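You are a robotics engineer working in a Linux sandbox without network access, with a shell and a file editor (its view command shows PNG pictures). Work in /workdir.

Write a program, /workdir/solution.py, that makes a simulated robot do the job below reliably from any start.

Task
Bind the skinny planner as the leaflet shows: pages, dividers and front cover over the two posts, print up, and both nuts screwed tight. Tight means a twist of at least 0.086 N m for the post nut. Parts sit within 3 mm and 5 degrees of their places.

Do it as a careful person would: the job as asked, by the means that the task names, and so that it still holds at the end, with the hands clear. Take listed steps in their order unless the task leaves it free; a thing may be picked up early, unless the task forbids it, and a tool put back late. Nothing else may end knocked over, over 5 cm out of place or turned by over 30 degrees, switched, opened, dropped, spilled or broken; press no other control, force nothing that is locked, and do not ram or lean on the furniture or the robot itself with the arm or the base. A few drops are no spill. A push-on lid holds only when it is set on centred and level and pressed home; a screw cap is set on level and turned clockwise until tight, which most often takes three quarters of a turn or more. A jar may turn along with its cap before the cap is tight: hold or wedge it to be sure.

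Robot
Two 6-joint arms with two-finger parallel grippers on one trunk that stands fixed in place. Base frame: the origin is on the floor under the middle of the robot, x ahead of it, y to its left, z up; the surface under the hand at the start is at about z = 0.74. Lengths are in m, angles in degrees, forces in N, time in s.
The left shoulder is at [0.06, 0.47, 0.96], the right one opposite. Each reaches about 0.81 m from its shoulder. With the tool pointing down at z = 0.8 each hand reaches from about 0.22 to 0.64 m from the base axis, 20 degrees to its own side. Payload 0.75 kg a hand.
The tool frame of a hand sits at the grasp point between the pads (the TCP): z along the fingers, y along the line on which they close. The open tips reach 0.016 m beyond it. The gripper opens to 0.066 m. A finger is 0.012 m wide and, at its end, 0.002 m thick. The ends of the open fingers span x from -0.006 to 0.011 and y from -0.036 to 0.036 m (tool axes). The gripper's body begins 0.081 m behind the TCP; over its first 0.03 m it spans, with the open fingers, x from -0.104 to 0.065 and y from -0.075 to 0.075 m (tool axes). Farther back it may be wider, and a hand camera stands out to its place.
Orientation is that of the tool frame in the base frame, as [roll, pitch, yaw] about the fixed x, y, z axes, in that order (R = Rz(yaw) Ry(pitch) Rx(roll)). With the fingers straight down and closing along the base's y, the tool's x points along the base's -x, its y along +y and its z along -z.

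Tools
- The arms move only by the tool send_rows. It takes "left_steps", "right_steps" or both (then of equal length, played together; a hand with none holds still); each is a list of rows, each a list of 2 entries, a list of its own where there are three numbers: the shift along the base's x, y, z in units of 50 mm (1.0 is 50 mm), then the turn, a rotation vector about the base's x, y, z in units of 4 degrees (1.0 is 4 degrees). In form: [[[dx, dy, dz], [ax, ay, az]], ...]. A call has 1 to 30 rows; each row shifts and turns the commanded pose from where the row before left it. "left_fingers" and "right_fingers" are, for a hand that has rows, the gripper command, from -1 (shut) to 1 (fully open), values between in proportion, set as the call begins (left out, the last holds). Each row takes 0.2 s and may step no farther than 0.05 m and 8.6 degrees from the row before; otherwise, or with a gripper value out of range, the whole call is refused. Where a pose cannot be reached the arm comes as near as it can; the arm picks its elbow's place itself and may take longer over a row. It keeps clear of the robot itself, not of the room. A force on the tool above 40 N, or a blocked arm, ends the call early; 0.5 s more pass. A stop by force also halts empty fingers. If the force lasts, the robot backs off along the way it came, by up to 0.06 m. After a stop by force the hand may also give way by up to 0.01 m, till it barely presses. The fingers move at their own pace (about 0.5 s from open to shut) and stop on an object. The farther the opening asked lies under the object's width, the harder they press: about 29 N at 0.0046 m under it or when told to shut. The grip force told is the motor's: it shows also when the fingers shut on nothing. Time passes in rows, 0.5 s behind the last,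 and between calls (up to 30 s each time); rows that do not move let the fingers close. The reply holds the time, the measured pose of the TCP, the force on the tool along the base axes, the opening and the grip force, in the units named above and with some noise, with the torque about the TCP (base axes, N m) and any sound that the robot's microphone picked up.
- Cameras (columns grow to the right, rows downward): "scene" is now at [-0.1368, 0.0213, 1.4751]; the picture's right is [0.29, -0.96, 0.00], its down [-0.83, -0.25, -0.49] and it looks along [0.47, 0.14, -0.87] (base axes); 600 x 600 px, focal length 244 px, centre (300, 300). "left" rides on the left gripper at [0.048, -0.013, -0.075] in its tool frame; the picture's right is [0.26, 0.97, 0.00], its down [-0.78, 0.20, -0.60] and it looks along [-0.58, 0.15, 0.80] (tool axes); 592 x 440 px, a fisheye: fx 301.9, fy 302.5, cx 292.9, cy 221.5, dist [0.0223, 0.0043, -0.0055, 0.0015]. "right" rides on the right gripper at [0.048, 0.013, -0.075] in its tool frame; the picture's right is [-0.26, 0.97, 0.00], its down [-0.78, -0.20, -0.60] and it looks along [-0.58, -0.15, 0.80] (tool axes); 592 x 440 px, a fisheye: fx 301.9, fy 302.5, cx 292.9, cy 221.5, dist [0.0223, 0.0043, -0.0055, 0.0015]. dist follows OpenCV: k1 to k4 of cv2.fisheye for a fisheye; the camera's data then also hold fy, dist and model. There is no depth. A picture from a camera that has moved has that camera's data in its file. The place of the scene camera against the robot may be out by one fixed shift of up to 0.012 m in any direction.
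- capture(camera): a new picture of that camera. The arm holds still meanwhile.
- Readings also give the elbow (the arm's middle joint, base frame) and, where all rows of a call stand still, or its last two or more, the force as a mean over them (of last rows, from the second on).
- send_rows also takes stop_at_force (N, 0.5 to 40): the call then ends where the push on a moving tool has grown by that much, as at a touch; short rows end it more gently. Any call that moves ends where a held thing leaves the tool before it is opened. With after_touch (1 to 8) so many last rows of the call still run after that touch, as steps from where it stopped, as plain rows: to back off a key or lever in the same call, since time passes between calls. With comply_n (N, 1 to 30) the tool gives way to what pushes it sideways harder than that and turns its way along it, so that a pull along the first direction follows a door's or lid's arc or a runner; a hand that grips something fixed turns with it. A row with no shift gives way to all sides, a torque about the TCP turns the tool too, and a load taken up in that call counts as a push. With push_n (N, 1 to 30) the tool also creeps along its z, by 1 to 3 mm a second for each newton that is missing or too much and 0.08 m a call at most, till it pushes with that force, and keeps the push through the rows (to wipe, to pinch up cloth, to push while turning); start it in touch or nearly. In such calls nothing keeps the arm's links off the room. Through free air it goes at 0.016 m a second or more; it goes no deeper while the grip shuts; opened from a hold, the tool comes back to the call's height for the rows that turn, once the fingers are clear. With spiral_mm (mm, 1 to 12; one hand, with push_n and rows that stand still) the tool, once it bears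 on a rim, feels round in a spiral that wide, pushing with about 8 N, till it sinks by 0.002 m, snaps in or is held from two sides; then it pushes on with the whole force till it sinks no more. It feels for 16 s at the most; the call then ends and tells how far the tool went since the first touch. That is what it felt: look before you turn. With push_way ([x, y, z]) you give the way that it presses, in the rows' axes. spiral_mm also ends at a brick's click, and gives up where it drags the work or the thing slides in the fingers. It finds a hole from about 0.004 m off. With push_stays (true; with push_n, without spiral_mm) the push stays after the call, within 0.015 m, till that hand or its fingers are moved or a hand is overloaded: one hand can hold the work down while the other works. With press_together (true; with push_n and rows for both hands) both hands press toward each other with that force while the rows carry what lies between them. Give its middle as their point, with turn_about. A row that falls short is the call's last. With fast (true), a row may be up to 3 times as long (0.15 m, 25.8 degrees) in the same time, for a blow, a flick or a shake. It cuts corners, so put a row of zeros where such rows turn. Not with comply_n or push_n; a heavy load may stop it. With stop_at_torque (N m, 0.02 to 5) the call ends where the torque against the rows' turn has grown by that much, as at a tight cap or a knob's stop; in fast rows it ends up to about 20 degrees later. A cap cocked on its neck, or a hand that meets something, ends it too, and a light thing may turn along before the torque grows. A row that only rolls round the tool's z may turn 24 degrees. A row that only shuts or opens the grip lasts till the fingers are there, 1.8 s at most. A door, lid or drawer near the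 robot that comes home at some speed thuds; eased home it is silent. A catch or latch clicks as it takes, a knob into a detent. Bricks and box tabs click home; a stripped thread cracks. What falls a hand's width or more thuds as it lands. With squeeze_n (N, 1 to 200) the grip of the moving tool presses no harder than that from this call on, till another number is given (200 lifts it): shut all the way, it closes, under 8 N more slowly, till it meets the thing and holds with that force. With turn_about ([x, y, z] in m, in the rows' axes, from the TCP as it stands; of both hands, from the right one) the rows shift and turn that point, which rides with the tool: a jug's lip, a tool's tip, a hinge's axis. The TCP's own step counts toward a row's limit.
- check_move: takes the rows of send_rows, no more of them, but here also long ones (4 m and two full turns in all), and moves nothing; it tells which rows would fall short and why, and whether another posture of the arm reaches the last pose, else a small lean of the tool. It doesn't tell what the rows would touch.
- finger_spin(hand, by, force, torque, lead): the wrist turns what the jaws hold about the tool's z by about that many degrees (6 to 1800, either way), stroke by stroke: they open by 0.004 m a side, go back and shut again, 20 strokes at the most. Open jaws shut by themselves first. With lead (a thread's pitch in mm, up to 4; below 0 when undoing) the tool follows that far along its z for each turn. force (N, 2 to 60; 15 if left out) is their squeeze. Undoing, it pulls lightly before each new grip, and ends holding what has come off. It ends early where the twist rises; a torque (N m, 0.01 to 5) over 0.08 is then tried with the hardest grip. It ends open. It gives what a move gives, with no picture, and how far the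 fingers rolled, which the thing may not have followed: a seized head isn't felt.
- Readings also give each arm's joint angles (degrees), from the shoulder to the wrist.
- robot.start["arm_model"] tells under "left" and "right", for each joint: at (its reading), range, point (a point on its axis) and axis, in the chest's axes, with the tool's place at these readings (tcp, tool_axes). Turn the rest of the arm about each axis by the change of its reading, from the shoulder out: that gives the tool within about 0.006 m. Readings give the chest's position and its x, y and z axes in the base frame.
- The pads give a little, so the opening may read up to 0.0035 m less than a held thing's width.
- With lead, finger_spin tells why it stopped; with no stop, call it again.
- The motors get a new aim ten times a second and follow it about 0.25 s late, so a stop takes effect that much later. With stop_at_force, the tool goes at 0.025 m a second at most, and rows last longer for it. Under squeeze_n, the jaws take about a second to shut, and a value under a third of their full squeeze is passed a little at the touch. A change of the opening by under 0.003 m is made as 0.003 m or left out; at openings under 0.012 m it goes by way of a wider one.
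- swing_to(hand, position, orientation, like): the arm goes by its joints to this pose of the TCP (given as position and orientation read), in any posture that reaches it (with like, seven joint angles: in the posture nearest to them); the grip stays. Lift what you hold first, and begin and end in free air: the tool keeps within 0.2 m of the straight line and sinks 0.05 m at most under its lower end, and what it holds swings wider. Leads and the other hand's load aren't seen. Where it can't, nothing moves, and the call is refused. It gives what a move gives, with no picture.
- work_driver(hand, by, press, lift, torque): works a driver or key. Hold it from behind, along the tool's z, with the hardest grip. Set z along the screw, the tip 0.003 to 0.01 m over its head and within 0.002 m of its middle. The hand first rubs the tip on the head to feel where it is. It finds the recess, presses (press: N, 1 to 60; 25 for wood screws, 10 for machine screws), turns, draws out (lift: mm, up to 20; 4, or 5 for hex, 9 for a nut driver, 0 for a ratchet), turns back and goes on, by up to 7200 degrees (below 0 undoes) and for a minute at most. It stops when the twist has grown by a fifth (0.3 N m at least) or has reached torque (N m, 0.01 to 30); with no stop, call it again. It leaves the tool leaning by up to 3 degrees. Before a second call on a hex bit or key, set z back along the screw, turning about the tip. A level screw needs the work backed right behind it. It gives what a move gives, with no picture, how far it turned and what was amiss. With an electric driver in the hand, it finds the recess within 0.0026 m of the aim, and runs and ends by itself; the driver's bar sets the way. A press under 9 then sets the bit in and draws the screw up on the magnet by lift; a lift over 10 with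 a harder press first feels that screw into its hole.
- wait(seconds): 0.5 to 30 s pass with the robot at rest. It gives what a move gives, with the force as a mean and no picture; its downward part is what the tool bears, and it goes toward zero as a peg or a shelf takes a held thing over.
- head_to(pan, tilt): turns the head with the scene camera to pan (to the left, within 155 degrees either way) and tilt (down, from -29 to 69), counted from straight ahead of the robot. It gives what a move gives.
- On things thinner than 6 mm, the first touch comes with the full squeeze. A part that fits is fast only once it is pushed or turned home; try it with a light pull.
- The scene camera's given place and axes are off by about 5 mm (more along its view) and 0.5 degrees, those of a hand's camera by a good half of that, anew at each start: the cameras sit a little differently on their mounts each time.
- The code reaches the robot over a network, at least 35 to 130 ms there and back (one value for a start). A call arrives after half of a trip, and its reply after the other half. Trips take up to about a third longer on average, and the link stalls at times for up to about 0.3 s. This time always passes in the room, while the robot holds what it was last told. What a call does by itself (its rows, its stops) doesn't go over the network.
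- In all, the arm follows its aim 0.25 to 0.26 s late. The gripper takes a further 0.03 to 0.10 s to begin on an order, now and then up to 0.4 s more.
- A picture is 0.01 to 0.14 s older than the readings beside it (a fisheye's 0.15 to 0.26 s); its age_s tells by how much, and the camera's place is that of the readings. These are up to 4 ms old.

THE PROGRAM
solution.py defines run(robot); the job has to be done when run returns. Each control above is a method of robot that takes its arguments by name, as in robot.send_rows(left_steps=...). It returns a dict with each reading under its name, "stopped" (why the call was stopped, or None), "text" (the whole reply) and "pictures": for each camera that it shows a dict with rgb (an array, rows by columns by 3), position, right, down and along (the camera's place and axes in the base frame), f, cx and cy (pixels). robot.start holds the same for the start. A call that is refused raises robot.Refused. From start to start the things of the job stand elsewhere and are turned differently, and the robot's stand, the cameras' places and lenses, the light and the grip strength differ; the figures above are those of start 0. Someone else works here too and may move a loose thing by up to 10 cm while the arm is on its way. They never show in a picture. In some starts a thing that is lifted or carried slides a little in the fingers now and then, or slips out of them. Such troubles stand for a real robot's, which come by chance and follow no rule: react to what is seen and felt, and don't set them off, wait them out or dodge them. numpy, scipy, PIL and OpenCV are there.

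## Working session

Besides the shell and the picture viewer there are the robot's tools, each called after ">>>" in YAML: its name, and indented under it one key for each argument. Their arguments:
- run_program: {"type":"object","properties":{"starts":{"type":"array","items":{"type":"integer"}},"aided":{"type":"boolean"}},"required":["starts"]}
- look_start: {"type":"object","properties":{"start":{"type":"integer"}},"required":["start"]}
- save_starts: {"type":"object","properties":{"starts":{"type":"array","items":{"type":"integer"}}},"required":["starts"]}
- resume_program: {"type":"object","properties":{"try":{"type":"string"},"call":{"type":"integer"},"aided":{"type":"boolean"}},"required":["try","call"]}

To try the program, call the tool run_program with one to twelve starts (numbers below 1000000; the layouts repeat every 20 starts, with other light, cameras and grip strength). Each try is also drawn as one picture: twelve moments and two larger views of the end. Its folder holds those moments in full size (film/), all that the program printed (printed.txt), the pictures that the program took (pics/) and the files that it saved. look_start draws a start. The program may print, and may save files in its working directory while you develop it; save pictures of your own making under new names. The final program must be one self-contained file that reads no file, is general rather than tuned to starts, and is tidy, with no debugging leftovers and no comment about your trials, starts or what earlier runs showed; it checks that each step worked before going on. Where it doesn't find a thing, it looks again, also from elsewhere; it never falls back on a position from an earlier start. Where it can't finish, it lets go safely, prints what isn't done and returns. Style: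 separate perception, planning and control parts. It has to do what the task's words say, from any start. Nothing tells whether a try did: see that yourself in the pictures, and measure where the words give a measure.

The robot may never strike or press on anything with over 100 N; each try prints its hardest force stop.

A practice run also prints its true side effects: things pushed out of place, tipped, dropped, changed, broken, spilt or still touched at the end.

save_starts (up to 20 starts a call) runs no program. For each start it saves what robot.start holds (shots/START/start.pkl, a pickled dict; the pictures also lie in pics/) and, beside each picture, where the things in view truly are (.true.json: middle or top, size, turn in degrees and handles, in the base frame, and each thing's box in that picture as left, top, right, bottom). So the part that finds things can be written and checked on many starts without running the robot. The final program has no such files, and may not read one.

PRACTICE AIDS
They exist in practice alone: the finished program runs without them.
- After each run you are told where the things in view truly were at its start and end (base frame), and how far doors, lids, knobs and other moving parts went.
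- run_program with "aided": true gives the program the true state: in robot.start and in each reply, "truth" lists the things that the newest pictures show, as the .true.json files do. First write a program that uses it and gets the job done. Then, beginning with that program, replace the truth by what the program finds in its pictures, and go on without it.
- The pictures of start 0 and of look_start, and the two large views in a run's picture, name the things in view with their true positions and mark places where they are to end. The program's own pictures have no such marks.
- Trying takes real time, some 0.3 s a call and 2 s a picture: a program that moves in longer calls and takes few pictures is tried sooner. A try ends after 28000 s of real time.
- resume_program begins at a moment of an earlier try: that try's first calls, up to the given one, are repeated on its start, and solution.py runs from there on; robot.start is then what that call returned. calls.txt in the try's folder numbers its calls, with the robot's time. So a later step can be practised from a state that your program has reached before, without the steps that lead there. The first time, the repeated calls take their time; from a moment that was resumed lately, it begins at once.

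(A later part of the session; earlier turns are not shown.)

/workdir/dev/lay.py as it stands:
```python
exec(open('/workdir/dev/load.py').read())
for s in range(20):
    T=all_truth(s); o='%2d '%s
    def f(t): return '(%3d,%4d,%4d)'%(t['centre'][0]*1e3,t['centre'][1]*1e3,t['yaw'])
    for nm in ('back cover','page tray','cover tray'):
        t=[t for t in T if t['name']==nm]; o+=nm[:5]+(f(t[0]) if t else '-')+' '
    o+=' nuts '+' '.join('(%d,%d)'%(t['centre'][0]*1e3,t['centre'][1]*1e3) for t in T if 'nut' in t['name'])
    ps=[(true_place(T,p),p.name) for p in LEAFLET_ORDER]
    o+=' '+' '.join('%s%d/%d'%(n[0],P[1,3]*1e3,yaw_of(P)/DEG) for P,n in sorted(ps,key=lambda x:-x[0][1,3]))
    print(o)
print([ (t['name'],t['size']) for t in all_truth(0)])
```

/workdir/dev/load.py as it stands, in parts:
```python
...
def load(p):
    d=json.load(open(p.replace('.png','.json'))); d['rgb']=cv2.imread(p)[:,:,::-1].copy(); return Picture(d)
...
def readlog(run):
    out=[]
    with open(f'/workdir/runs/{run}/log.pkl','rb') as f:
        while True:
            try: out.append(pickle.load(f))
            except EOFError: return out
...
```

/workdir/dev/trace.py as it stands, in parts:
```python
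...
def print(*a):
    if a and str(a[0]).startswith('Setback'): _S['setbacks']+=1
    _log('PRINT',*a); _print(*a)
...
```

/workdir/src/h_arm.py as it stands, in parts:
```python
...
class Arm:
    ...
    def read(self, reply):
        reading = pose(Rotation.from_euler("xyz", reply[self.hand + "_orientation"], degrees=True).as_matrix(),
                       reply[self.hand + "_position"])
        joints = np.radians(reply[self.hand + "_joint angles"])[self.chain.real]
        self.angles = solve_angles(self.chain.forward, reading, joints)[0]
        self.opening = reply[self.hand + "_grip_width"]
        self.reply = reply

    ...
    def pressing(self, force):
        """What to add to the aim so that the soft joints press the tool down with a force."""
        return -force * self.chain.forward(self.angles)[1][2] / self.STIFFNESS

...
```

```bash
cd /workdir && ls runs/017_start110 && cat runs/017_start110/printed.txt | tail -30 | cut -c1-400; python - <<'E'
exec(open('dev/load.py').read())
L=readlog('017_start110')
print(len(L))
for i in (436,439):
    n,k,r=L[i]
    print(n,k,[x for x in r.keys()])
    for t in r.get('truth',[]): print('  ',t)
n,k,r=L[412]; print(r['text'][:1500])
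E
```

```text
calls.txt
film
film.png
log.pkl
pics
printed.txt
solution.py
trace.txt
Setback: the planner isn't where it was.
Setback: the nut doesn't sit tight on its post.
Setback: the turning of the nut was cut short (stopped in row 14 (left hand): the held thing left the tool; the commanded pose is now the measured one).
Setback: the fingers didn't close on the nut on its post.
Setback: the fingers didn't close on the nut on its post.
Setback: the fingers didn't close on the nut on its post.
Setback: the fingers didn't close on the nut on its post.
Setback: row 1 steps farther than a row can; nothing moved.
Setback: row 1 steps farther than a row can; nothing moved.
Setback: row 1 steps farther than a row can; nothing moved.
Setback: row 1 steps farther than a row can; nothing moved.
Setback: row 1 steps farther than a row can; nothing moved.
Setback: the nut can't be found or reached.
Setback: the nut can't be found or reached.
Setback: row 1 steps farther than a row can; nothing moved.
Setback: the nut can't be found or reached.
Giving up: too many setbacks in one step.
Not done: nut 2 not tight.
986
capture {'camera': 'left'} ['stopped', 'text', 'taken', 'truth', 'pictures']
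   {'name': 'back cover', 'centre': [0.362, 0.158, 0.757], 'size': [0.056, 0.117, 0.035], 'yaw': 157.0, 'tilt': 0, 'foot_top_z': [0.74, 0.775]}
   {'name': 'note page block', 'centre': [0.362, 0.159, 0.745], 'size': [0.056, 0.117, 0.005], 'yaw': 158.0, 'tilt': 0, 'foot_top_z': [0.743, 0.748]}
   {'name': 'teal tab divider', 'centre': [0.36, 0.152, 0.749], 'size': [0.056, 0.128, 0.003], 'yaw': 158.0, 'tilt': 0, 'foot_top_z': [0.748, 0.751]}
   {'name': 'week page block', 'centre': [0.362, 0.159, 0.753], 'size': [0.056, 0.117, 0.005], 'yaw': 158.0, 'tilt': 0, 'foot_top_z': [0.751, 0.756]}
   {'name': 'orange tab divider', 'centre': [0.36, 0.154, 0.757], 'size': [0.056, 0.128, 0.003], 'yaw': 158.0, 'tilt': 0, 'foot_top_z': [0.756, 0.759]}
   {'name': 'month page block', 'centre': [0.361, 0.159, 0.761], 'size': [0.056, 0.117, 0.005], 'yaw': 157.0, 'tilt': 0, 'foot_top_z': [0.759, 0.764]}
   {'name': 'striped front cover', 'centre': [0.361, 0.158, 0.765], 'size': [0.056, 0.117, 0.003], 'yaw': 158.0, 'tilt': 0, 'foot_top_z': [0.764, 0.767]}
   {'name': 'post nut', 'centre': [0.393, 0.184, 0.772], 'size': [0.015, 0.015, 0.01], 'yaw': 151.0, 'tilt': 0, 'foot_top_z': [0.767, 0.777]}
   {'name': 'post nut', 'centre': [0.302, -0.184, 0.751], 'size': [0.015, 0.015, 0.01], 'yaw': 97.0, 'tilt': 0, 'foot_top_z': [0.746, 0.756]}
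   {'name': 'page tray', 'centre': [0.376, 0.449, 0.749], 'size': [0.26, 0.28, 0.018], 'yaw': -82.0, 'tilt': 0, 'foot_top_z': [0.74, 0.758]}
   {'name': 'planner leaflet', 'centre': [0.7, 0.137, 0.873], 'size': [0.42, 0.193, 0.265], 'yaw': -95.0, 'tilt': 0, 'foot_top_z': [0.74, 1.005]}
   {'name': 'cover tray', 'centre': [0.391, -0.174, 0.749], 'size': [0.26, 0.28, 0.018], 'yaw': -83.0, 'tilt': 0, 'foot_top_z': [0.74, 0.758]}
   {'name': 'folded teal t-shirt', 'centre': [0.58, -0.504, 0.771], 'size': [0.189, 0.229, 0.021], 'yaw': -89.0, 'tilt': 0, 'foot_top_z': [0.761, 0.782]}
   {'name': 'folded teal t-shirt', 'centre': [0.59, -0.5, 0.75], 'size': [0.189, 0.229, 0.021], 'yaw': -91.0, 'tilt': 0, 'foot_top_z': [0.738, 0.762]}
capture {'camera': 'left'} ['stopped', 'text', 'taken', 'truth', 'pictures']
   {'name': 'back cover', 'centre': [0.362, 0.158, 0.757], 'size': [0.056, 0.117, 0.035], 'yaw': 157.0, 'tilt': 0, 'foot_top_z': [0.74, 0.775]}
   {'name': 'note page block', 'centre': [0.362, 0.159, 0.745], 'size': [0.056, 0.117, 0.005], 'yaw': 158.0, 'tilt': 0, 'foot_top_z': [0.743, 0.748]}
   {'name': 'teal tab divider', 'centre': [0.36, 0.152, 0.749], 'size': [0.056, 0.128, 0.003], 'yaw': 158.0, 'tilt': 0, 'foot_top_z': [0.748, 0.751]}
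   {'name': 'week page block', 'centre': [0.362, 0.159, 0.753], 'size': [0.056, 0.117, 0.005], 'yaw': 158.0, 'tilt': 0, 'foot_top_z': [0.751, 0.756]}
   {'name': 'orange tab divider', 'centre': [0.36, 0.154, 0.757], 'size': [0.056, 0.128, 0.003], 'yaw': 158.0, 'tilt': 0, 'foot_top_z': [0.756, 0.759]}
   {'name': 'month page block', 'centre': [0.361, 0.159, 0.761], 'size': [0.056, 0.117, 0.005], 'yaw': 157.0, 'tilt': 0, 'foot_top_z': [0.759, 0.764]}
   {'name': 'striped front cover', 'centre': [0.361, 0.158, 0.765], 'size': [0.056, 0.117, 0.003], 'yaw': 158.0, 'tilt': 0, 'foot_top_z': [0.764, 0.767]}
   {'name': 'post nut', 'centre': [0.393, 0.184, 0.772], 'size': [0.015, 0.015, 0.01], 'yaw': 151.0, 'tilt': 0, 'foot_top_z': [0.767, 0.777]}
   {'name': 'post nut', 'centre': [0.302, -0.184, 0.751], 'size': [0.015, 0.015, 0.01], 'yaw': 97.0, 'tilt': 0, 'foot_top_z': [0.746, 0.756]}
   {'name': 'page tray', 'centre': [0.376, 0.449, 0.749], 'size': [0.26, 0.28, 0.018], 'yaw': -82.0, 'tilt': 0, 'foot_top_z': [0.74, 0.758]}
   {'name': 'planner leaflet', 'centre': [0.7, 0.137, 0.873], 'size': [0.42, 0.193, 0.265], 'yaw': -95.0, 'tilt': 0, 'foot_top_z': [0.74, 1.005]}
   {'name': 'cover tray', 'centre': [0.391, -0.174, 0.749], 'size': [0.26, 0.28, 0.018], 'yaw': -83.0, 'tilt': 0, 'foot_top_z': [0.74, 0.758]}
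   {'name': 'folded teal t-shirt', 'centre': [0.58, -0.504, 0.771], 'size': [0.189, 0.229, 0.021], 'yaw': -89.0, 'tilt': 0, 'foot_top_z': [0.761, 0.782]}
   {'name': 'folded teal t-shirt', 'centre': [0.59, -0.5, 0.75], 'size': [0.189, 0.229, 0.021], 'yaw': -91.0, 'tilt': 0, 'foot_top_z': [0.738, 0.762]}
time: 780.4
left_position: [0.3939, 0.1923, 0.7829]
left_orientation: [178.7, 0.9, -110.3]
left_wrist_force: [-0.6, 1.2, 18.1]
left_mean force: [-0.08, 0.36, 17.71]
left_wrist_torque: [-0.22, -0.08, 0.14]
left_grip_width: 0.0137
left_gripper_force: 23.4
left_joint angles: [39.9, 33.0, 0.0, 98.0, -0.5, 50.5, 109.9]
left_elbow: [0.2241, 0.3329, 1.179]
right_position: [0.2574, -0.4025, 0.9751]
right_orientation: [-179.6, -2.3, 178.8]
right_wrist_force: [-0.2, -0.5, 0.2]
right_mean force: [-0.05, 0.17, -0.15]
right_wrist_torque: [-0.04, -0.01, 0.02]
right_grip_width: 0.0659
right_gripper_force: 0.1
right_joint angles: [18.5, -24.8, 0.0, 130.8, 0.5, 76.3, 19.6]
right_elbow: [-0.0079, -0.493, 1.257]
left joints allow a turn about the tool's z of: [280.0, -60.0]
chest position: [-0.0004, -0.0001, 0.96]
chest axes: [[1.0, 0.0, 0.0002], [0.0, 1.0, 0.0001], [-0.0002, -0.0001, 1.0]]
head pan, tilt: [13.6, 55.6]
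```

```bash
cd /workdir && cat dev/x8.py; python dev/lay.py | cut -c1-250
```

```text
KJ=np.array([200,200,200,40,40,40.])
def push(arm,F): return -F*arm.chain.forward(arm.angles)[1][2]/KJ
def brief(arm,ref,tag,truth=True):
    r=arm.reply; s='%-9s t=%.0f'%(tag,r['time'])+' %s F %s Tz %.2f w %.4f j6 %.1f %s'%(np.round(difference(arm.tool,ref)*U,1)[:5],r.get('left_mean force',r['left_wrist_force']),r['left_wrist_torque'][2],arm.opening,arm.angles[5]/DEG,(r['stopped'] or '')[:18])
    if truth: s+=str([(t['centre'],t['yaw'],t['tilt']) for t in arm.robot.capture(camera='left').get('truth',[]) if ('nut' in t['name'] and t['centre'][1]>.1) or 'back' in t['name']])
    print(s)
def run(robot):
    L=Arm(robot,'left'); st=robot.start; e=np.eye(6)[5]
    lm=calibrate(L,BACK_COVER,truth_place(st,BACK_COVER))
    t=[t for t in st['truth'] if 'nut' in t['name'] and t['centre'][1]>.2][0]
    off=lm.place[:3,3]-truth_place(st,BACK_COVER)[:3,3]
    guess=flat_pose(t['centre'][0]+off[0],t['centre'][1]+off[1],.756,0)
    travel(L,flat_pose(*guess[:3,3],0)@shift(0,0,.04)@DOWN,z=.80,rest=3)
    guess=levelled(nut_sight(L.look(),guess))
    place=flat_pose(*guess[:2,3],.756,0); grip=shift(0,0,TIP_DEPTH-.007)@DOWN
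    L.grip(.035); L.move(place@shift(0,0,.012)@grip,pace=.008)
    precise(L,place@grip,1.2*MM); grip=inverse(place)@L.tool
    L.grip(0,200); grip[1,3]=0
    L.move(at_z(L.tool,.81),pace=.01)
    yaw=100*DEG
    at=lm.place@shift(*POSTS[0]); at=flat_pose(*at[:2,3],.785,yaw)
    travel(L,at@shift(.0,0,.03)@grip,z=.81,rest=3); pic=L.look()
    f=sight(L,pic,BACK_COVER,lm.place,False); L.model.learn(lm,L.angles,f)
    grip=held_nut(L,grip)
    at=lm.place@shift(*POSTS[0]); at=flat_pose(*at[:2,3],.785,yaw)
    set_on(L,at,grip,np.array([[0,0,-.010]]),5*MM,tol=.5*MM); ref=at@grip; brief(L,ref,'set')
    top=pose(at[:3,:3],L.tool[:3,3]-[0,0,0])@DOWN; top[2,3]=.781+TIP_DEPTH-.0065
    total=0; F=10; stops=0
    for k in range(16):
        q=L.model.reach(shift(0,0,-min(total/360*.7,4.2)*MM)@top); base=q+L.bias
        if k: L.send([L.aim]*1+[base+(L.aim-base)[5]*e*(1-s/12) for s in range(0,13)],left_fingers=-.25); L.bias+=.3*(q-L.angles)*[1,1,1,1,1,0]; brief(L,ref,'back',False)
        L.send([base]*2+[base+push(L,F)]*3,left_fingers=-1.); brief(L,ref,'press %.0f'%F,False)
        F=np.clip(F+.6*(11-L.reply['left_mean force'][2]),5,18)
        slow=total>5.2*360; by=min(270,5.25*360-total) if not slow else 120; n=int(by/(5 if slow else 22.5)+.99); a=L.angles[5]; aim=L.aim.copy()
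        tq=[.06,.09,.09,.12,.15,.15][min(stops,5)] if slow else .09
        ok=L.send([aim-e*by*DEG*s/n for s in range(1,n+1)]+[aim-e*by*DEG]*2,stop_at_torque=tq)
        total+=(a-L.angles[5])/DEG; brief(L,ref,'turn %.0f %.0f tq%.2f'%(total,(a-L.angles[5])/DEG,tq))
        if slow and (not ok or total>6.2*360): stops+=1
        if stops>4: break
        L.send([base+e*(L.angles[5]-q[5])])
    L.grip(.026); brief(L,ref,'open')
 0 back (342, 254, -20) page (310, 515, -92) cover(330, -53, -95)  nuts (227,422) (241,-46) m601/-2 n515/-2 w429/-2 o31/-5 f-55/-5 t-141/-5
 1 back (439, 240, 125) page (372, 573, -97) cover(360, -38, -87)  nuts (286,523) (287,-33) m657/-7 n571/-7 w486/-7 o49/3 f-37/3 t-123/3
 2 back (419, 195,-165) page (311, 486, -88) cover(345, -58, -93)  nuts (241,453) (255,-53) m573/2 n487/2 w401/2 o26/-3 f-59/-3 t-145/-3
 3 back (391, 192,-122) page - cover(380, -80, -82)  nuts (294,419) (291,-93) m576/-1 n490/-1 w404/-1 o8/8 f-78/8 t-163/8
 4 back (448, 162,-100) page (382, 430, -88) cover(369,-126, -83)  nuts (282,386) (279,-137) m516/2 n430/2 w344/2 o-39/7 f-125/7 t-210/7
 5 back (461, 265,  32) page (425, 489, -90) cover(413, -64, -95)  nuts (335,489) (324,-57) m575/0 n489/0 w403/0 o20/-5 f-65/-5 t-151/-5
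 6 back (334, 305, -89) page (337, 597, -82) cover(337, -18, -88)  nuts (249,570) (264,-38) m684/8 n599/8 w514/8 o68/2 f-18/2 t-104/2
 7 back (446, 244,-100) page (395, 509, -87) cover(373,  31, -95)  nuts (313,419) (283,39) m595/3 n509/3 w424/3 o114/-5 f29/-5 t-57/-5
 8 back (350, 260, -73) page (338, 491, -89) cover(335, -10, -94)  nuts (252,397) (246,-3) m577/1 n491/1 w405/1 o74/-4 f-11/-4 t-97/-4
 9 back (380, 185,-117) page (376, 454, -90) cover(390, -21, -90)  nuts (271,420) (300,-20) m540/0 n454/0 w368/0 o65/0 f-21/0 t-107/0
10 back (379, 146, 172) page - cover(391,-174, -83)  nuts (310,418) (302,-185) m536/8 n451/8 w366/8 o-86/7 f-172/7 t-257/7
11 back (309, 190,  97) page - cover(327,-128, -95)  nuts (277,339) (238,-120) m531/3 n445/3 w359/3 o-44/-5 f-129/-5 t-215/-5
12 back (406, 178, -63) page (362, 410, -91) cover(399, -89, -93)  nuts (290,400) (309,-84) m496/-1 n410/-1 w324/-1 o-4/-3 f-89/-3 t-176/-3
13 back (404, 140,-134) page - cover(382,-108, -87)  nuts (317,379) (293,-113) m494/1 n408/1 w322/1 o-21/3 f-107/3 t-192/3
14 back (301, 241, -95) page (336, 456, -81) cover(345, -93, -84)  nuts (246,371) (255,-101) m543/9 n458/9 w374/9 o-5/6 f-91/6 t-176/6
15 back (367, 223, -94) page (339, 507, -89) cover(345, -48, -91)  nuts (247,426) (241,-66) m593/1 n507/1 w421/1 o38/-1 f-48/-1 t-134/-1
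16 back (418, 218,  32) page (398, 446, -96) cover(370, -45, -94)  nuts (300,386) (280,-39) m530/-6 n445/-6 w359/-6 o39/-4 f-46/-4 t-132/-4
17 back (413, 135,  41) page (443, 389, -98) cover(423,-138, -88)  nuts (354,402) (323,-125) m472/-8 n387/-8 w302/-8 o-52/2 f-138/2 t-224/2
18 back (358, 273, 101) page (329, 524, -95) cover(328,  32, -83)  nuts (251,413) (248,33) m608/-5 n522/-5 w437/-5 o119/7 f33/7 t-51/7
19 back (351, 135, -24) page - cover(405,-104, -92)  nuts (296,519) (315,-101) m584/-10 n500/-10 w415/-10 o-19/-2 f-105/-2 t-191/-2
[('back cover', [0.056, 0.117, 0.035]), ('note page block', [0.056, 0.117, 0.005]), ('teal tab divider', [0.056, 0.128, 0.003]), ('week page block', [0.056, 0.117, 0.005]), ('orange tab divider', [0.056, 0.128, 0.003]), ('month page block', [0.056, 0
```

```bash
cd /workdir && grep -l finger_spin runs/*/calls.txt; python - <<'E'
exec(open('dev/load.py').read())
for run in ('011_start8','012_start8','013_start8'):
    try: L=readlog(run)
    except Exception as e: print(run,e); continue
    t=0
    for i,(n,k,r) in enumerate(L):
        if n=='finger_spin':
            odd=[l for l in r['text'].split('\n') if not l.startswith(('left','right','chest','head','time','truth','taken'))]
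            print(run,i,k,'dt %.1f'%(r['time']-t),odd,r['stopped'],[x for x in r if not x.startswith(('left_','right_','chest','head'))])
        if isinstance(r,dict): t=r.get('time',t)
L=readlog('017_start110')
last=None
for i,(n,k,r) in enumerate(L):
    if n=='capture' and 350<i<660:
        s=[(t['name'][:4],[round(c*1e3) for c in t['centre']],t['yaw'],t['tilt']) for t in r.get('truth',[]) if 'nut' in t['name'] or 'back' in t['name'] or 'tray' in t['name']]
        if s!=last: print(i,s)
        last=s
E
```

```text
runs/009_start8/calls.txt
013_start8 [Errno 2] No such file or directory: '/workdir/runs/013_start8/log.pkl'
352 [('back', [371, 156, 757], 170.0, 0), ('post', [310, 418, 751], -95.0, 0), ('post', [302, -184, 751], 97.0, 0), ('page', [376, 449, 749], -82.0, 0), ('cove', [391, -174, 749], -83.0, 0)]
363 [('back', [371, 156, 757], 170.0, 0), ('post', [392, 205, 797], -1.0, 1), ('post', [302, -184, 751], 97.0, 0), ('page', [376, 449, 749], -82.0, 0), ('cove', [391, -174, 749], -83.0, 0)]
435 [('back', [362, 158, 757], 157.0, 0), ('post', [393, 184, 772], 151.0, 0), ('post', [302, -184, 751], 97.0, 0), ('page', [376, 449, 749], -82.0, 0), ('cove', [391, -174, 749], -83.0, 0)]
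456 [('back', [400, 205, 757], -17.0, 0), ('post', [371, 176, 772], -23.0, 0), ('post', [302, -184, 751], 97.0, 0), ('page', [376, 449, 749], -82.0, 0), ('cove', [391, -174, 749], -83.0, 0)]
472 [('back', [370, 145, 757], 161.0, 0), ('post', [399, 173, 772], 156.0, 0), ('post', [302, -184, 751], 97.0, 0), ('page', [376, 449, 749], -82.0, 0), ('cove', [391, -174, 749], -83.0, 0)]
492 [('back', [413, 229, 757], 12.0, 0), ('post', [403, 190, 772], -49.0, 0), ('post', [302, -184, 751], 97.0, 0), ('page', [376, 449, 749], -82.0, 0), ('cove', [391, -174, 749], -83.0, 0)]
511 [('back', [380, 151, 757], 142.0, 0), ('post', [417, 168, 772], 81.0, 0), ('post', [302, -184, 751], 97.0, 0), ('page', [376, 449, 749], -82.0, 0), ('cove', [391, -174, 749], -83.0, 0)]
530 [('back', [468, 144, 757], -64.0, 0), ('post', [427, 145, 772], -126.0, 0), ('post', [302, -184, 751], 97.0, 0), ('page', [376, 449, 749], -82.0, 0), ('cove', [391, -174, 749], -83.0, 0)]
558 [('back', [469, 112, 757], -108.0, 0), ('post', [441, 140, 772], -167.0, 0), ('post', [302, -184, 751], 97.0, 0), ('page', [376, 449, 749], -82.0, 0), ('cove', [391, -174, 749], -83.0, 0)]
566 [('back', [469, 112, 757], -108.0, 0), ('post', [441, 140, 772], -167.0, 0), ('post', [302, -184, 751], 97.0, 0), ('cove', [391, -174, 749], -83.0, 0), ('page', [376, 449, 749], -82.0, 0)]
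575 [('back', [469, 112, 757], -108.0, 0), ('post', [441, 140, 772], -167.0, 0), ('post', [292, 0, 790], 100.0, 1), ('cove', [391, -174, 749], -83.0, 0), ('page', [376, 449, 749], -82.0, 0)]
585 [('back', [469, 112, 757], -108.0, 0), ('post', [441, 140, 772], -167.0, 0), ('post', [291, 5, 745], 100.0, 0), ('cove', [391, -174, 749], -83.0, 0)]
593 [('back', [469, 112, 757], -108.0, 0), ('post', [441, 140, 772], -167.0, 0), ('post', [512, 131, 810], -102.0, 2), ('cove', [391, -174, 749], -83.0, 0), ('page', [376, 449, 749], -82.0, 0)]
607 [('back', [469, 112, 757], -108.0, 0), ('post', [441, 140, 772], -167.0, 0), ('post', [289, 6, 745], 102.0, 0), ('cove', [391, -174, 749], -83.0, 0)]
627 [('back', [469, 112, 757], -108.0, 0), ('post', [441, 140, 772], -167.0, 0), ('post', [512, 131, 810], -99.0, 2), ('cove', [391, -174, 749], -83.0, 0), ('page', [376, 449, 749], -82.0, 0)]
641 [('back', [469, 112, 757], -108.0, 0), ('post', [441, 140, 772], -167.0, 0), ('post', [289, 3, 745], 104.0, 0), ('cove', [391, -174, 749], -83.0, 0)]
652 [('back', [469, 112, 757], -108.0, 0), ('post', [441, 140, 772], -167.0, 0), ('post', [279, -1, 747], 118.0, 90), ('cove', [391, -174, 749], -83.0, 0)]
655 [('back', [469, 112, 757], -108.0, 0), ('post', [441, 140, 772], -167.0, 0), ('post', [279, -1, 747], 118.0, 90), ('page', [376, 449, 749], -82.0, 0), ('cove', [391, -174, 749], -83.0, 0)]
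658 [('back', [469, 112, 757], -108.0, 0), ('post', [441, 140, 772], -167.0, 0), ('post', [279, -1, 747], 118.0, 90), ('cove', [391, -174, 749], -83.0, 0), ('page', [376, 449, 749], -82.0, 0)]
```

```bash
cd /workdir && for s in 8 28 48 68; do echo == $s; grep "^set\|^turn\|^open" runs/015_start$s/printed.txt | sed -e 's/F \[/F[/; s/w 0.01[0-9]*//' | cut -c1-230 | awk 'NR==1||NR>7' ; done
```

```text
== 8
set       t=41 [-2.5  1.2 -3.4  0.4  0.5] F[-0.3, 1.35, 7.94] Tz -0.06  j6 133.2 [([0.348, 0.261, 0.757], -74.0, 0), ([0.308, 0.269, 0.776], -67.0, 0)]
turn 1886 270 tq0.09 t=119 [-1.9  1.3 -6.8 -0.2 -0.4] F[0.61, -0.47, 8.94] Tz 0.10  j6 -137.0 [([0.348, 0.259, 0.757], -76.0, 0), ([0.308, 0.269, 0.772], -155.0, 0)]
turn 2005 119 tq0.06 t=136 [-2.9  1.7 -7.   0.1  0.6] F[0.24, -0.08, 11.15] Tz 0.19  j6 14.1 [([0.348, 0.259, 0.757], -77.0, 0), ([0.309, 0.269, 0.772], 86.0, 0)]
turn 2123 118 tq0.06 t=152 [-3.7  1.2 -7.3  0.2  0.7] F[-1.43, 0.45, 14.02] Tz 0.19  j6 14.6 [([0.347, 0.259, 0.757], -76.0, 0), ([0.308, 0.268, 0.772], -34.0, 0)]
turn 2153 30 tq0.06 t=163 [-3.1  0.9 -7.1 -0.1  0.1] F[0.1, -1.1, 1.0] Tz -0.32  j6 103.0 stopped in row 7 ([([0.347, 0.259, 0.757], -76.0, 0), ([0.307, 0.268, 0.772], -63.0, 0)]
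turn 2254 101 tq0.09 t=178 [-3.8 -3.7 -9.9 -1.3 -0.6] F[0.6, -0.7, 1.7] Tz -0.22  j6 34.2 stopped in row 21 [([0.317, 0.225, 0.758], -134.0, 1), ([0.305, 0.264, 0.772], -127.0, 1)]
turn 2267 12 tq0.09 t=186 [-1.1 -0.3 -9.5  0.5 -0.3] F[1.1, -0.1, 2.1] Tz -0.28  j6 123.5 stopped in row 4 ([([0.318, 0.224, 0.757], -140.0, 0), ([0.309, 0.264, 0.772], -133.0, 0)]
turn 2381 115 tq0.12 t=203 [ -5.7   3.7 -11.1  -2.1   1.5] F[-1.2, 1.9, 1.8] Tz -0.18  j6 19.3 stopped in row 24 [([0.258, 0.271, 0.757], 119.0, 0), ([0.299, 0.273, 0.772], 126.0, 0)]
turn 2452 71 tq0.15 t=216 [ -4.5   0.3 -10.4  -0.1  -0.1] F[0.1, 0.6, -0.1] Tz -0.25  j6 65.3 stopped in row 15 [([0.271, 0.28, 0.757], 103.0, 0), ([0.311, 0.271, 0.772], 111.0, 0)]
open      t=218 [ -4.7   0.7 -10.3  -0.    0.1] F[-1.76, 2.53, 0.77] Tz -0.07 w 0.0257 j6 65.8 [([0.271, 0.281, 0.757], 104.0, 0), ([0.311, 0.271, 0.772], 111.0, 0)]
== 28
set       t=44 [-1.5  0.2 -3.2  0.1  0.2] F[-2.68, 3.04, 8.48] Tz -0.13  j6 133.7 [([0.347, 0.26, 0.757], -73.0, 0), ([0.308, 0.268, 0.776], -67.0, 0)]
turn 1888 269 tq0.09 t=119 [-0.4  0.4 -6.6 -0.3 -0.1] F[0.84, 0.04, 9.66] Tz 0.05  j6 -135.4 [([0.348, 0.26, 0.757], -74.0, 0), ([0.308, 0.268, 0.772], -154.0, 0)]
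turn 2007 118 tq0.06 t=135 [-1.8  0.4 -6.9  0.3  0.1] F[0.38, -0.38, 11.43] Tz 0.20  j6 15.6 [([0.348, 0.26, 0.757], -73.0, 0), ([0.308, 0.267, 0.772], 87.0, 0)]
turn 2127 120 tq0.06 t=152 [-2.3 -0.1 -7.2  0.1  0.1] F[0.26, -0.32, 11.81] Tz -0.08  j6 14.5 [([0.348, 0.259, 0.757], -73.0, 0), ([0.308, 0.267, 0.772], -35.0, 0)]
turn 2156 29 tq0.06 t=161 [-2.3 -1.1 -7.1 -0.2  0.1] F[1.9, -0.6, 0.9] Tz -0.30  j6 104.5 stopped in row 8 ([([0.347, 0.26, 0.757], -73.0, 0), ([0.307, 0.267, 0.772], -64.0, 0)]
turn 2187 32 tq0.09 t=171 [-0.1 -5.3 -9.  -0.9 -1.1] F[3.0, -1.1, 0.9] Tz -0.20  j6 103.8 stopped in row 7 ([([0.344, 0.241, 0.757], -96.0, 0), ([0.31, 0.263, 0.772], -90.0, 0)]
turn 2309 122 tq0.09 t=187 [ -5.    0.5 -11.3  -1.7   0.6] F[-5.85, 1.59, 9.78] Tz 0.19  j6 13.8 [([0.278, 0.236, 0.757], 172.0, 0), ([0.301, 0.269, 0.772], 178.0, 0)]
turn 2431 122 tq0.12 t=205 [ -4.    3.3 -12.2  -1.8   0.8] F[-3.25, 1.99, 8.56] Tz 0.19  j6 13.5 [([0.282, 0.306, 0.757], 58.0, 0), ([0.303, 0.271, 0.772], 64.0, 0)]
turn 2508 77 tq0.15 t=218 [ -4.9   0.3 -11.5  -1.    0.5] F[2.1, -0.3, 3.5] Tz -0.35  j6 58.1 stopped in row 16 [([0.3, 0.309, 0.757], 40.0, 0), ([0.309, 0.27, 0.772], 46.0, 0)]
open      t=219 [ -5.    0.6 -11.5  -0.9   0.6] F[-0.92, 1.77, 0.51] Tz -0.05 w 0.0256 j6 59.3 [([0.3, 0.31, 0.757], 40.0, 0), ([0.309, 0.27, 0.772], 46.0, 0)]
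== 48
set       t=30 [-1.7  0.7 -2.6  0.3  0.4] F[-1.18, 2.07, 9.55] Tz 0.06  j6 134.5 [([0.348, 0.261, 0.757], -73.0, 0), ([0.308, 0.269, 0.776], -66.0, 0)]
turn 1888 270 tq0.09 t=109 [-1.4  1.4 -6.8  0.  -0.2] F[-2.06, 1.49, 10.21] Tz 0.07  j6 -135.8 [([0.348, 0.262, 0.757], -74.0, 0), ([0.308, 0.27, 0.772], -154.0, 0)]
turn 2009 120 tq0.06 t=126 [-1.3  0.2 -7.2 -0.2 -0.4] F[0.76, -0.07, 9.65] Tz 0.07  j6 14.0 [([0.349, 0.261, 0.757], -74.0, 0), ([0.309, 0.268, 0.772], 85.0, 0)]
turn 2128 119 tq0.06 t=142 [-1.6  0.  -7.5  0.  -0.1] F[-1.01, 0.49, 11.1] Tz 0.03  j6 14.5 [([0.348, 0.261, 0.757], -74.0, 0), ([0.308, 0.268, 0.772], -35.0, 0)]
turn 2154 26 tq0.06 t=152 [-1.6 -0.9 -7.4 -0.4 -0.3] F[2.4, -1.1, 0.3] Tz -0.31  j6 107.4 stopped in row 6 ([([0.348, 0.261, 0.757], -74.0, 0), ([0.308, 0.268, 0.772], -62.0, 0)]
turn 2276 122 tq0.09 t=170 [ -4.9  -2.7 -14.3  -1.4  -0.3] F[-4.48, 0.18, 9.23] Tz 0.17  j6 13.2 [([0.315, 0.228, 0.757], -136.0, 0), ([0.303, 0.266, 0.772], -129.0, 0)]
turn 2310 34 tq0.09 t=180 [ -3.3  -1.3 -13.7  -0.6  -0.3] F[1.4, -0.8, 3.4] Tz -0.13  j6 101.7 stopped in row 8 ([([0.299, 0.226, 0.757], -163.0, 0), ([0.306, 0.266, 0.772], -155.0, 0)]
turn 2433 122 tq0.12 t=198 [ -7.3   4.2 -13.8  -2.2   1.4] F[-4.11, 2.76, 8.46] Tz 0.17  j6 13.5 [([0.26, 0.279, 0.757], 110.0, 0), ([0.3, 0.273, 0.772], 117.0, 0)]
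turn 2554 122 tq0.15 t=214 [ -7.5   2.7 -12.4  -2.5   0.9] F[0.0, -0.6, 3.5] Tz 0.03  j6 13.9 stopped in row 25 [([0.287, 0.305, 0.757], 56.0, 0), ([0.307, 0.27, 0.772], 64.0, 0)]
open      t=215 [ -7.2   2.2 -12.4  -2.5   0.8] F[0.03, -0.88, 1.27] Tz 0.07 w 0.0257 j6 13.9 [([0.288, 0.305, 0.757], 56.0, 0), ([0.307, 0.27, 0.772], 64.0, 0)]
== 68
set       t=38 [-2.   1.4 -3.8  0.3  0.6] F[0.33, 1.08, 9.41] Tz -0.06  j6 133.9 [([0.347, 0.261, 0.757], -74.0, 0), ([0.308, 0.269, 0.776], -66.0, 0)]
turn 1889 270 tq0.09 t=114 [-1.9  2.5 -8.1 -0.2 -0.2] F[0.19, 0.75, 10.07] Tz 0.03  j6 -136.9 [([0.346, 0.261, 0.757], -79.0, 0), ([0.307, 0.273, 0.772], -154.0, 0)]
turn 2009 120 tq0.06 t=131 [-2.5  2.3 -9.1 -0.2  0.4] F[-0.62, 1.24, 14.38] Tz 0.01  j6 12.6 [([0.348, 0.261, 0.757], -79.0, 0), ([0.309, 0.272, 0.772], 86.0, 0)]
turn 2129 119 tq0.06 t=149 [-2.6  2.  -8.8 -0.1  0.4] F[-2.35, 2.02, 8.52] Tz 0.18  j6 13.3 [([0.346, 0.261, 0.757], -79.0, 0), ([0.307, 0.272, 0.772], -34.0, 0)]
turn 2164 36 tq0.06 t=159 [-2.   1.6 -9.1 -0.3  0.1] F[0.5, -0.8, 1.8] Tz -0.21  j6 97.3 stopped in row 9 ([([0.347, 0.261, 0.757], -79.0, 0), ([0.308, 0.273, 0.772], -70.0, 0)]
turn 2178 14 tq0.09 t=168 [ -0.4  -1.9 -13.   -0.7  -0.7] F[2.9, -1.5, 1.2] Tz -0.29  j6 120.9 stopped in row 4 ([([0.348, 0.257, 0.757], -82.0, 0), ([0.309, 0.27, 0.772], -74.0, 0)]
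turn 2290 112 tq0.09 t=183 [ -5.7   1.1 -13.9  -1.5   0.9] F[2.5, -0.9, 1.8] Tz -0.29  j6 21.2 stopped in row 23 [([0.285, 0.236, 0.757], 178.0, 0), ([0.305, 0.271, 0.772], -174.0, 0)]
turn 2412 122 tq0.12 t=201 [ -4.7   1.8 -15.5  -0.7   0.5] F[2.73, -2.97, 6.48] Tz 0.22  j6 14.0 [([0.263, 0.277, 0.757], 112.0, 0), ([0.303, 0.273, 0.772], 120.0, 0)]
turn 2458 47 tq0.15 t=212 [ -2.5   2.  -12.1   0.3   0.4] F[1.9, -1.6, 3.5] Tz -0.22  j6 88.7 stopped in row 10 [([0.273, 0.293, 0.757], 94.0, 0), ([0.31, 0.277, 0.772], 102.0, 0)]
open      t=213 [ -2.7   2.5 -12.    0.4   0.5] F[-0.89, 1.65, 0.99] Tz -0.08 w 0.0257 j6 89.3 [([0.273, 0.293, 0.757], 94.0, 0), ([0.31, 0.277, 0.772], 102.0, 0)]
```

```bash
cd /workdir && sed -n '341,416p' runs/017_start110/trace.txt | grep -v "sight_\|measure\|nut_on" | cut -c1-170; python - <<'E'
exec(open('dev/load.py').read())
L=readlog('017_start110')
for i in range(404,431):
    n,k,r=L[i]
    if n!='send_rows': continue
    st=np.array(k['left_steps'])
    print(i,len(st),np.round(st[:,1,2].sum()*4,1),{a:b for a,b in k.items() if a!='left_steps'},'t',r['time'],'j6',r['left_joint angles'][6],'T',r['left_wrist_torque'][2],'w',r['left_grip_width'],r['left_gripper_force'],(r['stopped'] or '')[:110])
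E
```

```text
 897.4 c470  p111 > fit_nut 0
 915.0 c482  p115   = settle left -> None  
 915.0 c482  p115   > screw_down T<401.7 170.4 787.0|0.0 0.0 93.7>
 916.7 c483  p115     = take_hold_of_nut 10 -> 6.34 toolT<401.3 171.9 786.4|0.3 -0.4 93.5> w14.0 F[-6.2, 5.8, 6.9] 
 922.6 c484  p115     = turn_nut 4.712 0.3927 0.09 -> [4.706, False] Tz 0.10 
 928.9 c487  p115     ! take_hold_of_nut Setback the fingers didn't close on the nut on its post
 928.9 c487  p115   ! screw_down Setback the fingers didn't close on the nut on its post
 928.9 c487  p115 ! fit_nut Setback the fingers didn't close on the nut on its post
 933.5 c490  p115 > fit_nut 0
 953.5 c501  p117   = settle left -> None  
 953.5 c501  p117   > screw_down T<405.8 187.5 787.0|0.0 0.0 95.9>
 955.2 c502  p117     = take_hold_of_nut 10 -> 5.36 toolT<405.1 188.1 787.0|0.3 -0.4 95.5> w14.0 F[1.0, -2.2, 6.1] 
 962.3 c503  p117     = turn_nut 4.712 0.3927 0.09 -> [4.703, False] Tz 0.15 
 968.7 c506  p117     ! take_hold_of_nut Setback the fingers didn't close on the nut on its post
 968.7 c506  p117   ! screw_down Setback the fingers didn't close on the nut on its post
 968.7 c506  p117 ! fit_nut Setback the fingers didn't close on the nut on its post
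 973.2 c509  p117 > fit_nut 0
 988.5 c520  p121   = settle left -> None  
 988.5 c520  p121   > screw_down T<419.9 165.6 787.0|0.0 0.0 94.8>
 990.2 c521  p121     = take_hold_of_nut 10 -> 7.51 toolT<419.2 166.5 787.1|0.4 -0.3 94.8> w13.7 F[-0.7, 1.6, 7.5] 
 995.2 c522  p121     = turn_nut 4.712 0.3927 0.09 -> [4.701, False] Tz 0.17 
1001.5 c525  p121     ! take_hold_of_nut Setback the fingers didn't close on the nut on its post
1001.5 c525  p121   ! screw_down Setback the fingers didn't close on the nut on its post
1001.5 c525  p121 ! fit_nut Setback the fingers didn't close on the nut on its post
1005.9 c528  p121 > fit_nut 0
1015.7 c537  p124   REFUSED send_rows row 1 steps farther than a row can; nothing moved
1015.7 c537  p124   ! settle Refused row 1 steps farther than a row can; nothing moved
1015.7 c537  p124 ! fit_nut Refused row 1 steps farther than a row can; nothing moved
1020.0 c540  p124 > fit_nut 0
1026.8 c545  p125   = settle left -> None  
1026.8 c545  p125   > screw_down T<429.7 142.5 787.0|0.0 0.0 93.5>
1028.5 c546  p125     = take_hold_of_nut 10 -> 8.44 toolT<429.7 142.8 786.2|-0.3 0.1 93.4> w13.7 F[3.8, -2.3, 8.2] 
1031.2 c547  p125     = turn_nut 4.712 0.3927 0.09 -> [1.643, True] Tz -0.18 
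1036.2 c550  p125     = take_hold_of_nut 15.54 -> 15.12 toolT<430.7 143.8 783.2|-0.0 -1.8 94.1> w13.7 F[0.9, -0.4, 15.7] 
1037.7 c551  p125     = turn_nut 0.4189 0.06981 0.09 -> [0.1441, True] Tz -0.13 
1040.7 c553  p125   = screw_down  -> True  
404 26 -119.9 {'stop_at_torque': 0.06} t 763.8 j6 13.6 T 0.09 w 0.0137 24.6 
405 1 0.4 {} t 764.6 j6 13.5 T 0.07 w 0.0137 23.5 
406 9 119.5 {'left_fingers': -0.24242424242424243} t 767.2 j6 132.1 T -0.12 w 0.0248 0.0 
407 5 0.1 {'left_fingers': -1.0, 'squeeze_n': 200} t 768.9 j6 132.4 T -0.02 w 0.0137 24.1 
408 26 -119.9 {'stop_at_torque': 0.06} t 772.6 j6 104.0 T -0.12 w 0.0137 23.8 stopped in row 8 (left hand): the torque grew by the amount asked; the commanded pose is now the measured one
409 1 0.3 {} t 773.4 j6 104.0 T -0.03 w 0.0137 24.3 
410 5 29.1 {'left_fingers': -0.24242424242424243} t 775.3 j6 133.5 T -0.1 w 0.0248 0.0 
411 5 0.2 {'left_fingers': -1.0, 'squeeze_n': 200} t 776.9 j6 133.8 T -0.05 w 0.0137 24.3 
412 8 -23.9 {'stop_at_torque': 0.09} t 780.4 j6 109.9 T 0.14 w 0.0137 23.4 
413 1 0.7 {} t 781.2 j6 109.9 T -0.01 w 0.0137 24.4 
414 5 23.3 {'left_fingers': -0.24242424242424243} t 783.3 j6 133.6 T -0.11 w 0.0248 0.1 
415 5 0.1 {'left_fingers': -1.0, 'squeeze_n': 200} t 784.9 j6 134.1 T 0.03 w 0.014 23.9 
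416 26 -119.8 {'stop_at_torque': 0.06} t 796.4 j6 20.0 T -0.16 w 0.014 23.8 stopped in row 24 (left hand): the torque grew by the amount asked; the commanded pose is now the measured one
417 1 -1.6 {} t 797.3 j6 20.1 T 0.11 w 0.014 24.0 
418 9 113.2 {'left_fingers': -0.24242424242424243} t 799.7 j6 134.0 T -0.15 w 0.0248 0.1 
419 5 0.5 {'left_fingers': -1.0, 'squeeze_n': 200} t 801.4 j6 134.6 T -0.09 w 0.014 24.5 
420 8 -23.9 {'stop_at_torque': 0.09} t 805.2 j6 111.0 T 0.19 w 0.014 24.0 
421 1 1.8 {} t 806.1 j6 112.1 T -0.1 w 0.014 24.0 
422 4 22.1 {'left_fingers': -0.24242424242424243} t 807.5 j6 134.0 T -0.15 w 0.0248 0.0 
423 5 0.3 {'left_fingers': -1.0, 'squeeze_n': 200} t 809.1 j6 134.4 T -0.1 w 0.0137 24.3 
424 26 -119.9 {'stop_at_torque': 0.06} t 812.4 j6 107.7 T -0.14 w 0.0137 24.4 stopped in row 7 (left hand): the torque grew by the amount asked; the commanded pose is now the measured one
425 1 0.5 {} t 813.3 j6 107.8 T -0.1 w 0.0137 23.7 
426 5 25.4 {'left_fingers': -0.24242424242424243} t 815.6 j6 133.2 T -0.11 w 0.0248 0.1 
427 5 0.1 {'left_fingers': -1.0, 'squeeze_n': 200} t 817.2 j6 133.9 T -0.11 w 0.0137 24.0 
428 8 -23.9 {'stop_at_torque': 0.09} t 821.0 j6 109.7 T 0.21 w 0.0137 23.7 
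429 1 0.5 {} t 821.9 j6 109.6 T -0.01 w 0.0137 24.0 
430 5 23.5 {'left_fingers': -0.24242424242424243} t 823.7 j6 133.6 T -0.06 w 0.0248 0.0 
```

```bash
cd /workdir
sed -n '120,257p' runs/017_start110/trace.txt | grep "set_on\|pick\|sight_held\|sight_posts\|note_if\|lower_and\|> \|NOTE" | grep -v "sight_sheet\|measure\|choose_leg\|look_with\|settle" | sed -e 's/leg [0-9.]* //; s/ F\[.*//' | cut -c1-190 | awk '{ $2="";$3=""; print}'
```

```text
281.4   > bind_sheet week pages
286.1   = note_if_bound week pages <407.2 363.9 763.1|0.0 0.0 8.1> -> False
294.3   = pick week pages left hold<0.0 0.0 0.0|0.0 0.0 0.0> <407.2 363.9 763.1|0.0 0.0 8.1>-><376.4 145.9 780.0|0.0 0.0 -98.2> last -> None toolT<414.5 363.2 814.8|-0.4 -1.1 7.9
294.3   > thread_sheet
299.0   = sight_held week pages <319.7 154.1 800.8|-0.5 0.3 -98.4> -> fit 0.88 <319.9 154.1 801.4|-0.4 0.8 -98.2>
299.0   = sight_posts <376.3 145.7 775.4|0.0 0.0 -98.2> -> fit 1.00 <375.9 146.5 775.4|-0.0 -0.0 -97.6>
311.2   = set_on left T<375.2 142.7 786.6|-0.0 -0.5 -97.7> -> None err [-2.5 1.6 -4.6 0.4 0.4 -0.2]
311.2   = sight_held week pages <373.5 148.2 775.7|-0.4 0.5 -97.8> -> fit 0.85 <373.5 148.1 775.7|-0.3 0.5 -97.7>
317.6   = lower_and_let_go <375.9 146.5 756.4|0.0 0.0 -97.6> 0.0025 -> None toolT<376.4 143.7 817.2|-0.4 -0.2 -98.1> w65.9
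317.6   = sight_posts <374.8 148.6 775.8|0.0 0.0 -97.8> -> fit 0.90 <373.8 148.2 775.8|-0.0 -0.0 -97.8>
317.6   = note_if_bound week pages <374.8 148.6 756.8|-0.2 -0.1 -97.8> -> True
317.6   > bind_sheet orange divider
331.3   = note_if_bound orange divider <408.5 -86.9 761.1|0.0 0.0 6.6> -> False
339.7   = pick orange divider right hold<0.0 0.0 0.0|0.0 0.0 0.0> <408.5 -86.9 761.1|0.0 0.0 6.6>-><300.8 -69.2 752.2|0.0 -3.2 96.8> relay -> None toolT<408.0 -90.7 814.2|-0.4 0.
344.0   = sight_held orange divider <300.7 -68.0 808.8|-0.5 -4.0 97.0> -> fit 0.96 <300.3 -67.4 810.9|-0.0 -4.0 97.3>
344.0   > put_down <300.8 -69.2 752.2|0.0 -3.2 96.8>
352.4   = lower_and_let_go <300.8 -69.2 752.2|0.0 -3.2 96.8> 0.001 -> None toolT<301.1 -67.4 817.1|-0.2 -3.6 96.7> w65.9
386.2   = note_if_bound orange divider <288.0 -70.3 755.8|0.0 -4.0 96.9> -> False
394.8   = pick orange divider left hold<20.0 0.0 0.0|0.0 0.0 180.0> <288.0 -70.3 755.8|0.0 -4.0 96.9>-><374.8 148.6 778.0|0.0 0.0 -97.8> last -> None toolT<287.5 -50.8 815.5|0.4
394.8   > thread_sheet
401.5   = sight_held orange divider <321.0 158.2 809.9|0.6 -0.9 -97.5> -> fit 0.93 <321.3 160.1 811.9|1.1 0.3 -98.2>
401.5   = sight_posts <374.8 148.4 775.3|0.0 0.0 -97.8> -> fit 0.96 <374.1 148.0 775.3|-0.0 0.0 -98.3>
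424.1   = set_on left T<371.4 127.6 786.5|0.5 1.2 82.4> -> None err [-3.3 2.1 -5.4 0.5 0.7 0.1]
424.1   = sight_held orange divider <370.9 150.3 773.4|-0.7 0.5 -98.2> -> fit 0.93 <370.9 150.2 773.5|-0.7 0.4 -98.2>
430.4   = lower_and_let_go <374.1 148.0 759.3|0.0 0.0 -98.3> 0.0025 -> None toolT<373.3 126.7 815.2|0.4 0.8 81.9> w65.9
430.4   = sight_posts <373.7 148.9 776.5|0.0 0.0 -98.3> -> fit 0.78 <372.5 148.1 776.5|-0.0 -0.0 -98.4>
430.4   = note_if_bound orange divider <373.7 148.9 760.5|0.0 0.0 -98.3> -> True
430.4   > bind_sheet month pages
436.2   = note_if_bound month pages <383.1 534.5 763.3|0.0 0.0 8.1> -> False
444.6   = pick month pages left hold<0.0 0.0 0.0|0.0 0.0 0.0> <383.1 534.5 763.3|0.0 0.0 8.1>-><373.7 148.9 780.0|0.0 0.0 -98.3> last -> None toolT<389.3 536.5 817.1|0.0 -0.8 8.3
444.6   > thread_sheet
449.9   = sight_held month pages <319.3 160.7 798.0|-0.6 0.8 -98.7> -> fit 0.94 <319.5 161.2 797.6|-0.4 1.2 -98.8>
449.9   = sight_posts <373.5 149.5 775.2|0.0 0.0 -98.1> -> fit 0.96 <372.5 148.6 775.2|-0.0 -0.0 -97.9>
464.9   = set_on left T<371.9 145.7 788.6|-0.2 -0.4 -97.8> -> None err [-1.4 0.6 -0.5 0.2 0.1 0.2]
464.9   = sight_held month pages <370.6 150.3 778.4|-0.3 0.4 -97.7> -> fit 0.97 <370.6 150.2 778.5|0.1 3.0 -97.7>
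468.2   = sight_held month pages <320.4 156.7 809.8|0.5 -0.3 -98.3> -> fit 0.94 <320.4 156.6 809.8|0.5 0.0 -98.2>
475.1   > put_down <383.1 534.5 763.0|0.0 0.0 8.1>
482.9   = lower_and_let_go <383.1 534.5 763.0|0.0 0.0 8.1> 0.001 -> None toolT<386.2 534.0 817.7|-0.3 -3.8 7.8> w65.9
482.9   > bind_sheet month pages
482.9   > find orange divider
485.8   = spot_sheets orange divider 0.759 [0.12, 0.62, -0.45, 0.85] 0.55 -> [<374.1 162.7 759.0|0.0 0.0 -98.2>]
489.9   = spot_sheets orange divider 0.759 [0.1741, 0.5741, -0.03732, 0.3627] 0.55 -> [<371.2 152.8 759.0|0.0 0.0 -99.0>]
493.2   = find -> <370.6 153.3 759.0|0.0 0.0 -99.3>
497.5   = note_if_bound month pages <382.8 534.1 763.0|0.0 0.0 7.7> -> False
505.9   = pick month pages left hold<0.0 0.0 0.0|0.0 0.0 0.0> <382.8 534.1 763.0|0.0 0.0 7.7>-><370.6 153.3 780.0|0.0 0.0 -99.3> last -> None toolT<385.8 533.5 816.3|0.1 0.2 7.8>
505.9   > thread_sheet
511.1   = sight_held month pages <312.5 164.9 797.0|-0.6 0.5 -99.5> -> fit 0.97 <312.7 164.8 797.0|-0.9 0.4 -99.6>
511.1   = sight_posts <370.7 153.6 775.2|0.0 0.0 -99.3> -> fit 0.88 <369.6 152.8 775.2|-0.0 -0.0 -99.0>
523.6   = set_on left T<369.3 152.5 786.8|0.3 0.1 -98.9> -> None err [-1.2 1.7 -5.9 0.4 0.5 0.1]
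523.6   = sight_held month pages <368.0 154.8 774.4|-0.6 0.4 -98.9> -> fit 0.93 <367.9 154.9 774.3|-0.4 0.4 -98.9>
529.5   = lower_and_let_go <369.6 152.8 764.2|0.0 0.0 -99.0> 0.0025 -> None toolT<370.1 151.8 815.6|-0.3 0.3 -99.5> w65.9
529.5   = sight_posts <372.6 153.8 774.7|0.0 0.0 -99.5> -> fit 0.86 <373.4 153.1 774.7|0.0 -0.0 -99.3>
529.5   = note_if_bound month pages <372.6 153.8 763.7|0.0 0.0 -99.5> -> True
529.5   > bind_sheet front cover
541.6   = note_if_bound front cover <418.8 -172.1 760.9|0.0 0.0 6.6> -> False
549.6   = pick front cover right hold<0.0 0.0 0.0|0.0 0.0 0.0> <418.8 -172.1 760.9|0.0 0.0 6.6>-><300.8 -69.2 752.2|0.0 -3.2 96.8> relay -> None toolT<417.7 -171.7 813.7|-0.0 0.6
554.3   = sight_held front cover <301.2 -65.5 805.5|-0.6 -3.9 96.9> -> fit 0.96 <300.8 -65.2 804.9|-0.7 -2.7 97.1>
554.3   > put_down <300.8 -69.2 752.2|0.0 -3.2 96.8>
562.6   = lower_and_let_go <300.8 -69.2 752.2|0.0 -3.2 96.8> 0.001 -> None toolT<302.8 -72.2 815.8|-0.2 -4.5 96.7> w65.9
583.0   = note_if_bound front cover <290.9 -72.2 755.3|-0.2 -3.9 96.7> -> False
591.3   = pick front cover left hold<0.0 0.0 0.0|0.0 7.5 0.0> <290.9 -72.2 755.3|-0.2 -3.9 96.7>-><372.6 153.8 778.0|0.0 0.0 -99.5> last -> None toolT<290.6 -71.3 812.2|-0.4 2.9
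591.3   > thread_sheet
601.0   = sight_held front cover <316.5 164.2 809.7|1.1 -0.9 -100.1> -> fit 0.99 <317.0 165.2 810.9|1.1 -1.1 -99.6>
601.0   = sight_posts <372.4 153.9 775.0|0.0 0.0 -99.5> -> fit 1.00 <373.1 153.5 775.0|0.0 0.0 -100.1>
610.4   = set_on left T<372.5 152.2 790.7|-0.0 7.6 -100.6> -> None err [-1.4 1.9 -4.5 0.5 0.6 0. ]
610.4   = sight_held front cover <371.3 156.0 773.7|-0.8 0.5 -100.0> -> fit 1.00 <371.3 156.1 773.8|-0.9 -1.0 -100.0>
617.1   = lower_and_let_go <373.1 153.5 767.0|0.0 0.0 -100.1> 0.0025 -> None toolT<375.3 149.0 821.0|-0.1 9.4 -101.0> w65.9
617.1   = sight_posts <374.1 153.8 774.9|0.0 0.0 -100.5> -> fit 0.84 <374.3 154.1 774.9|-0.0 0.0 -100.6>
617.1   = note_if_bound front cover <374.1 153.8 766.9|-0.1 0.0 -100.5> -> True
```

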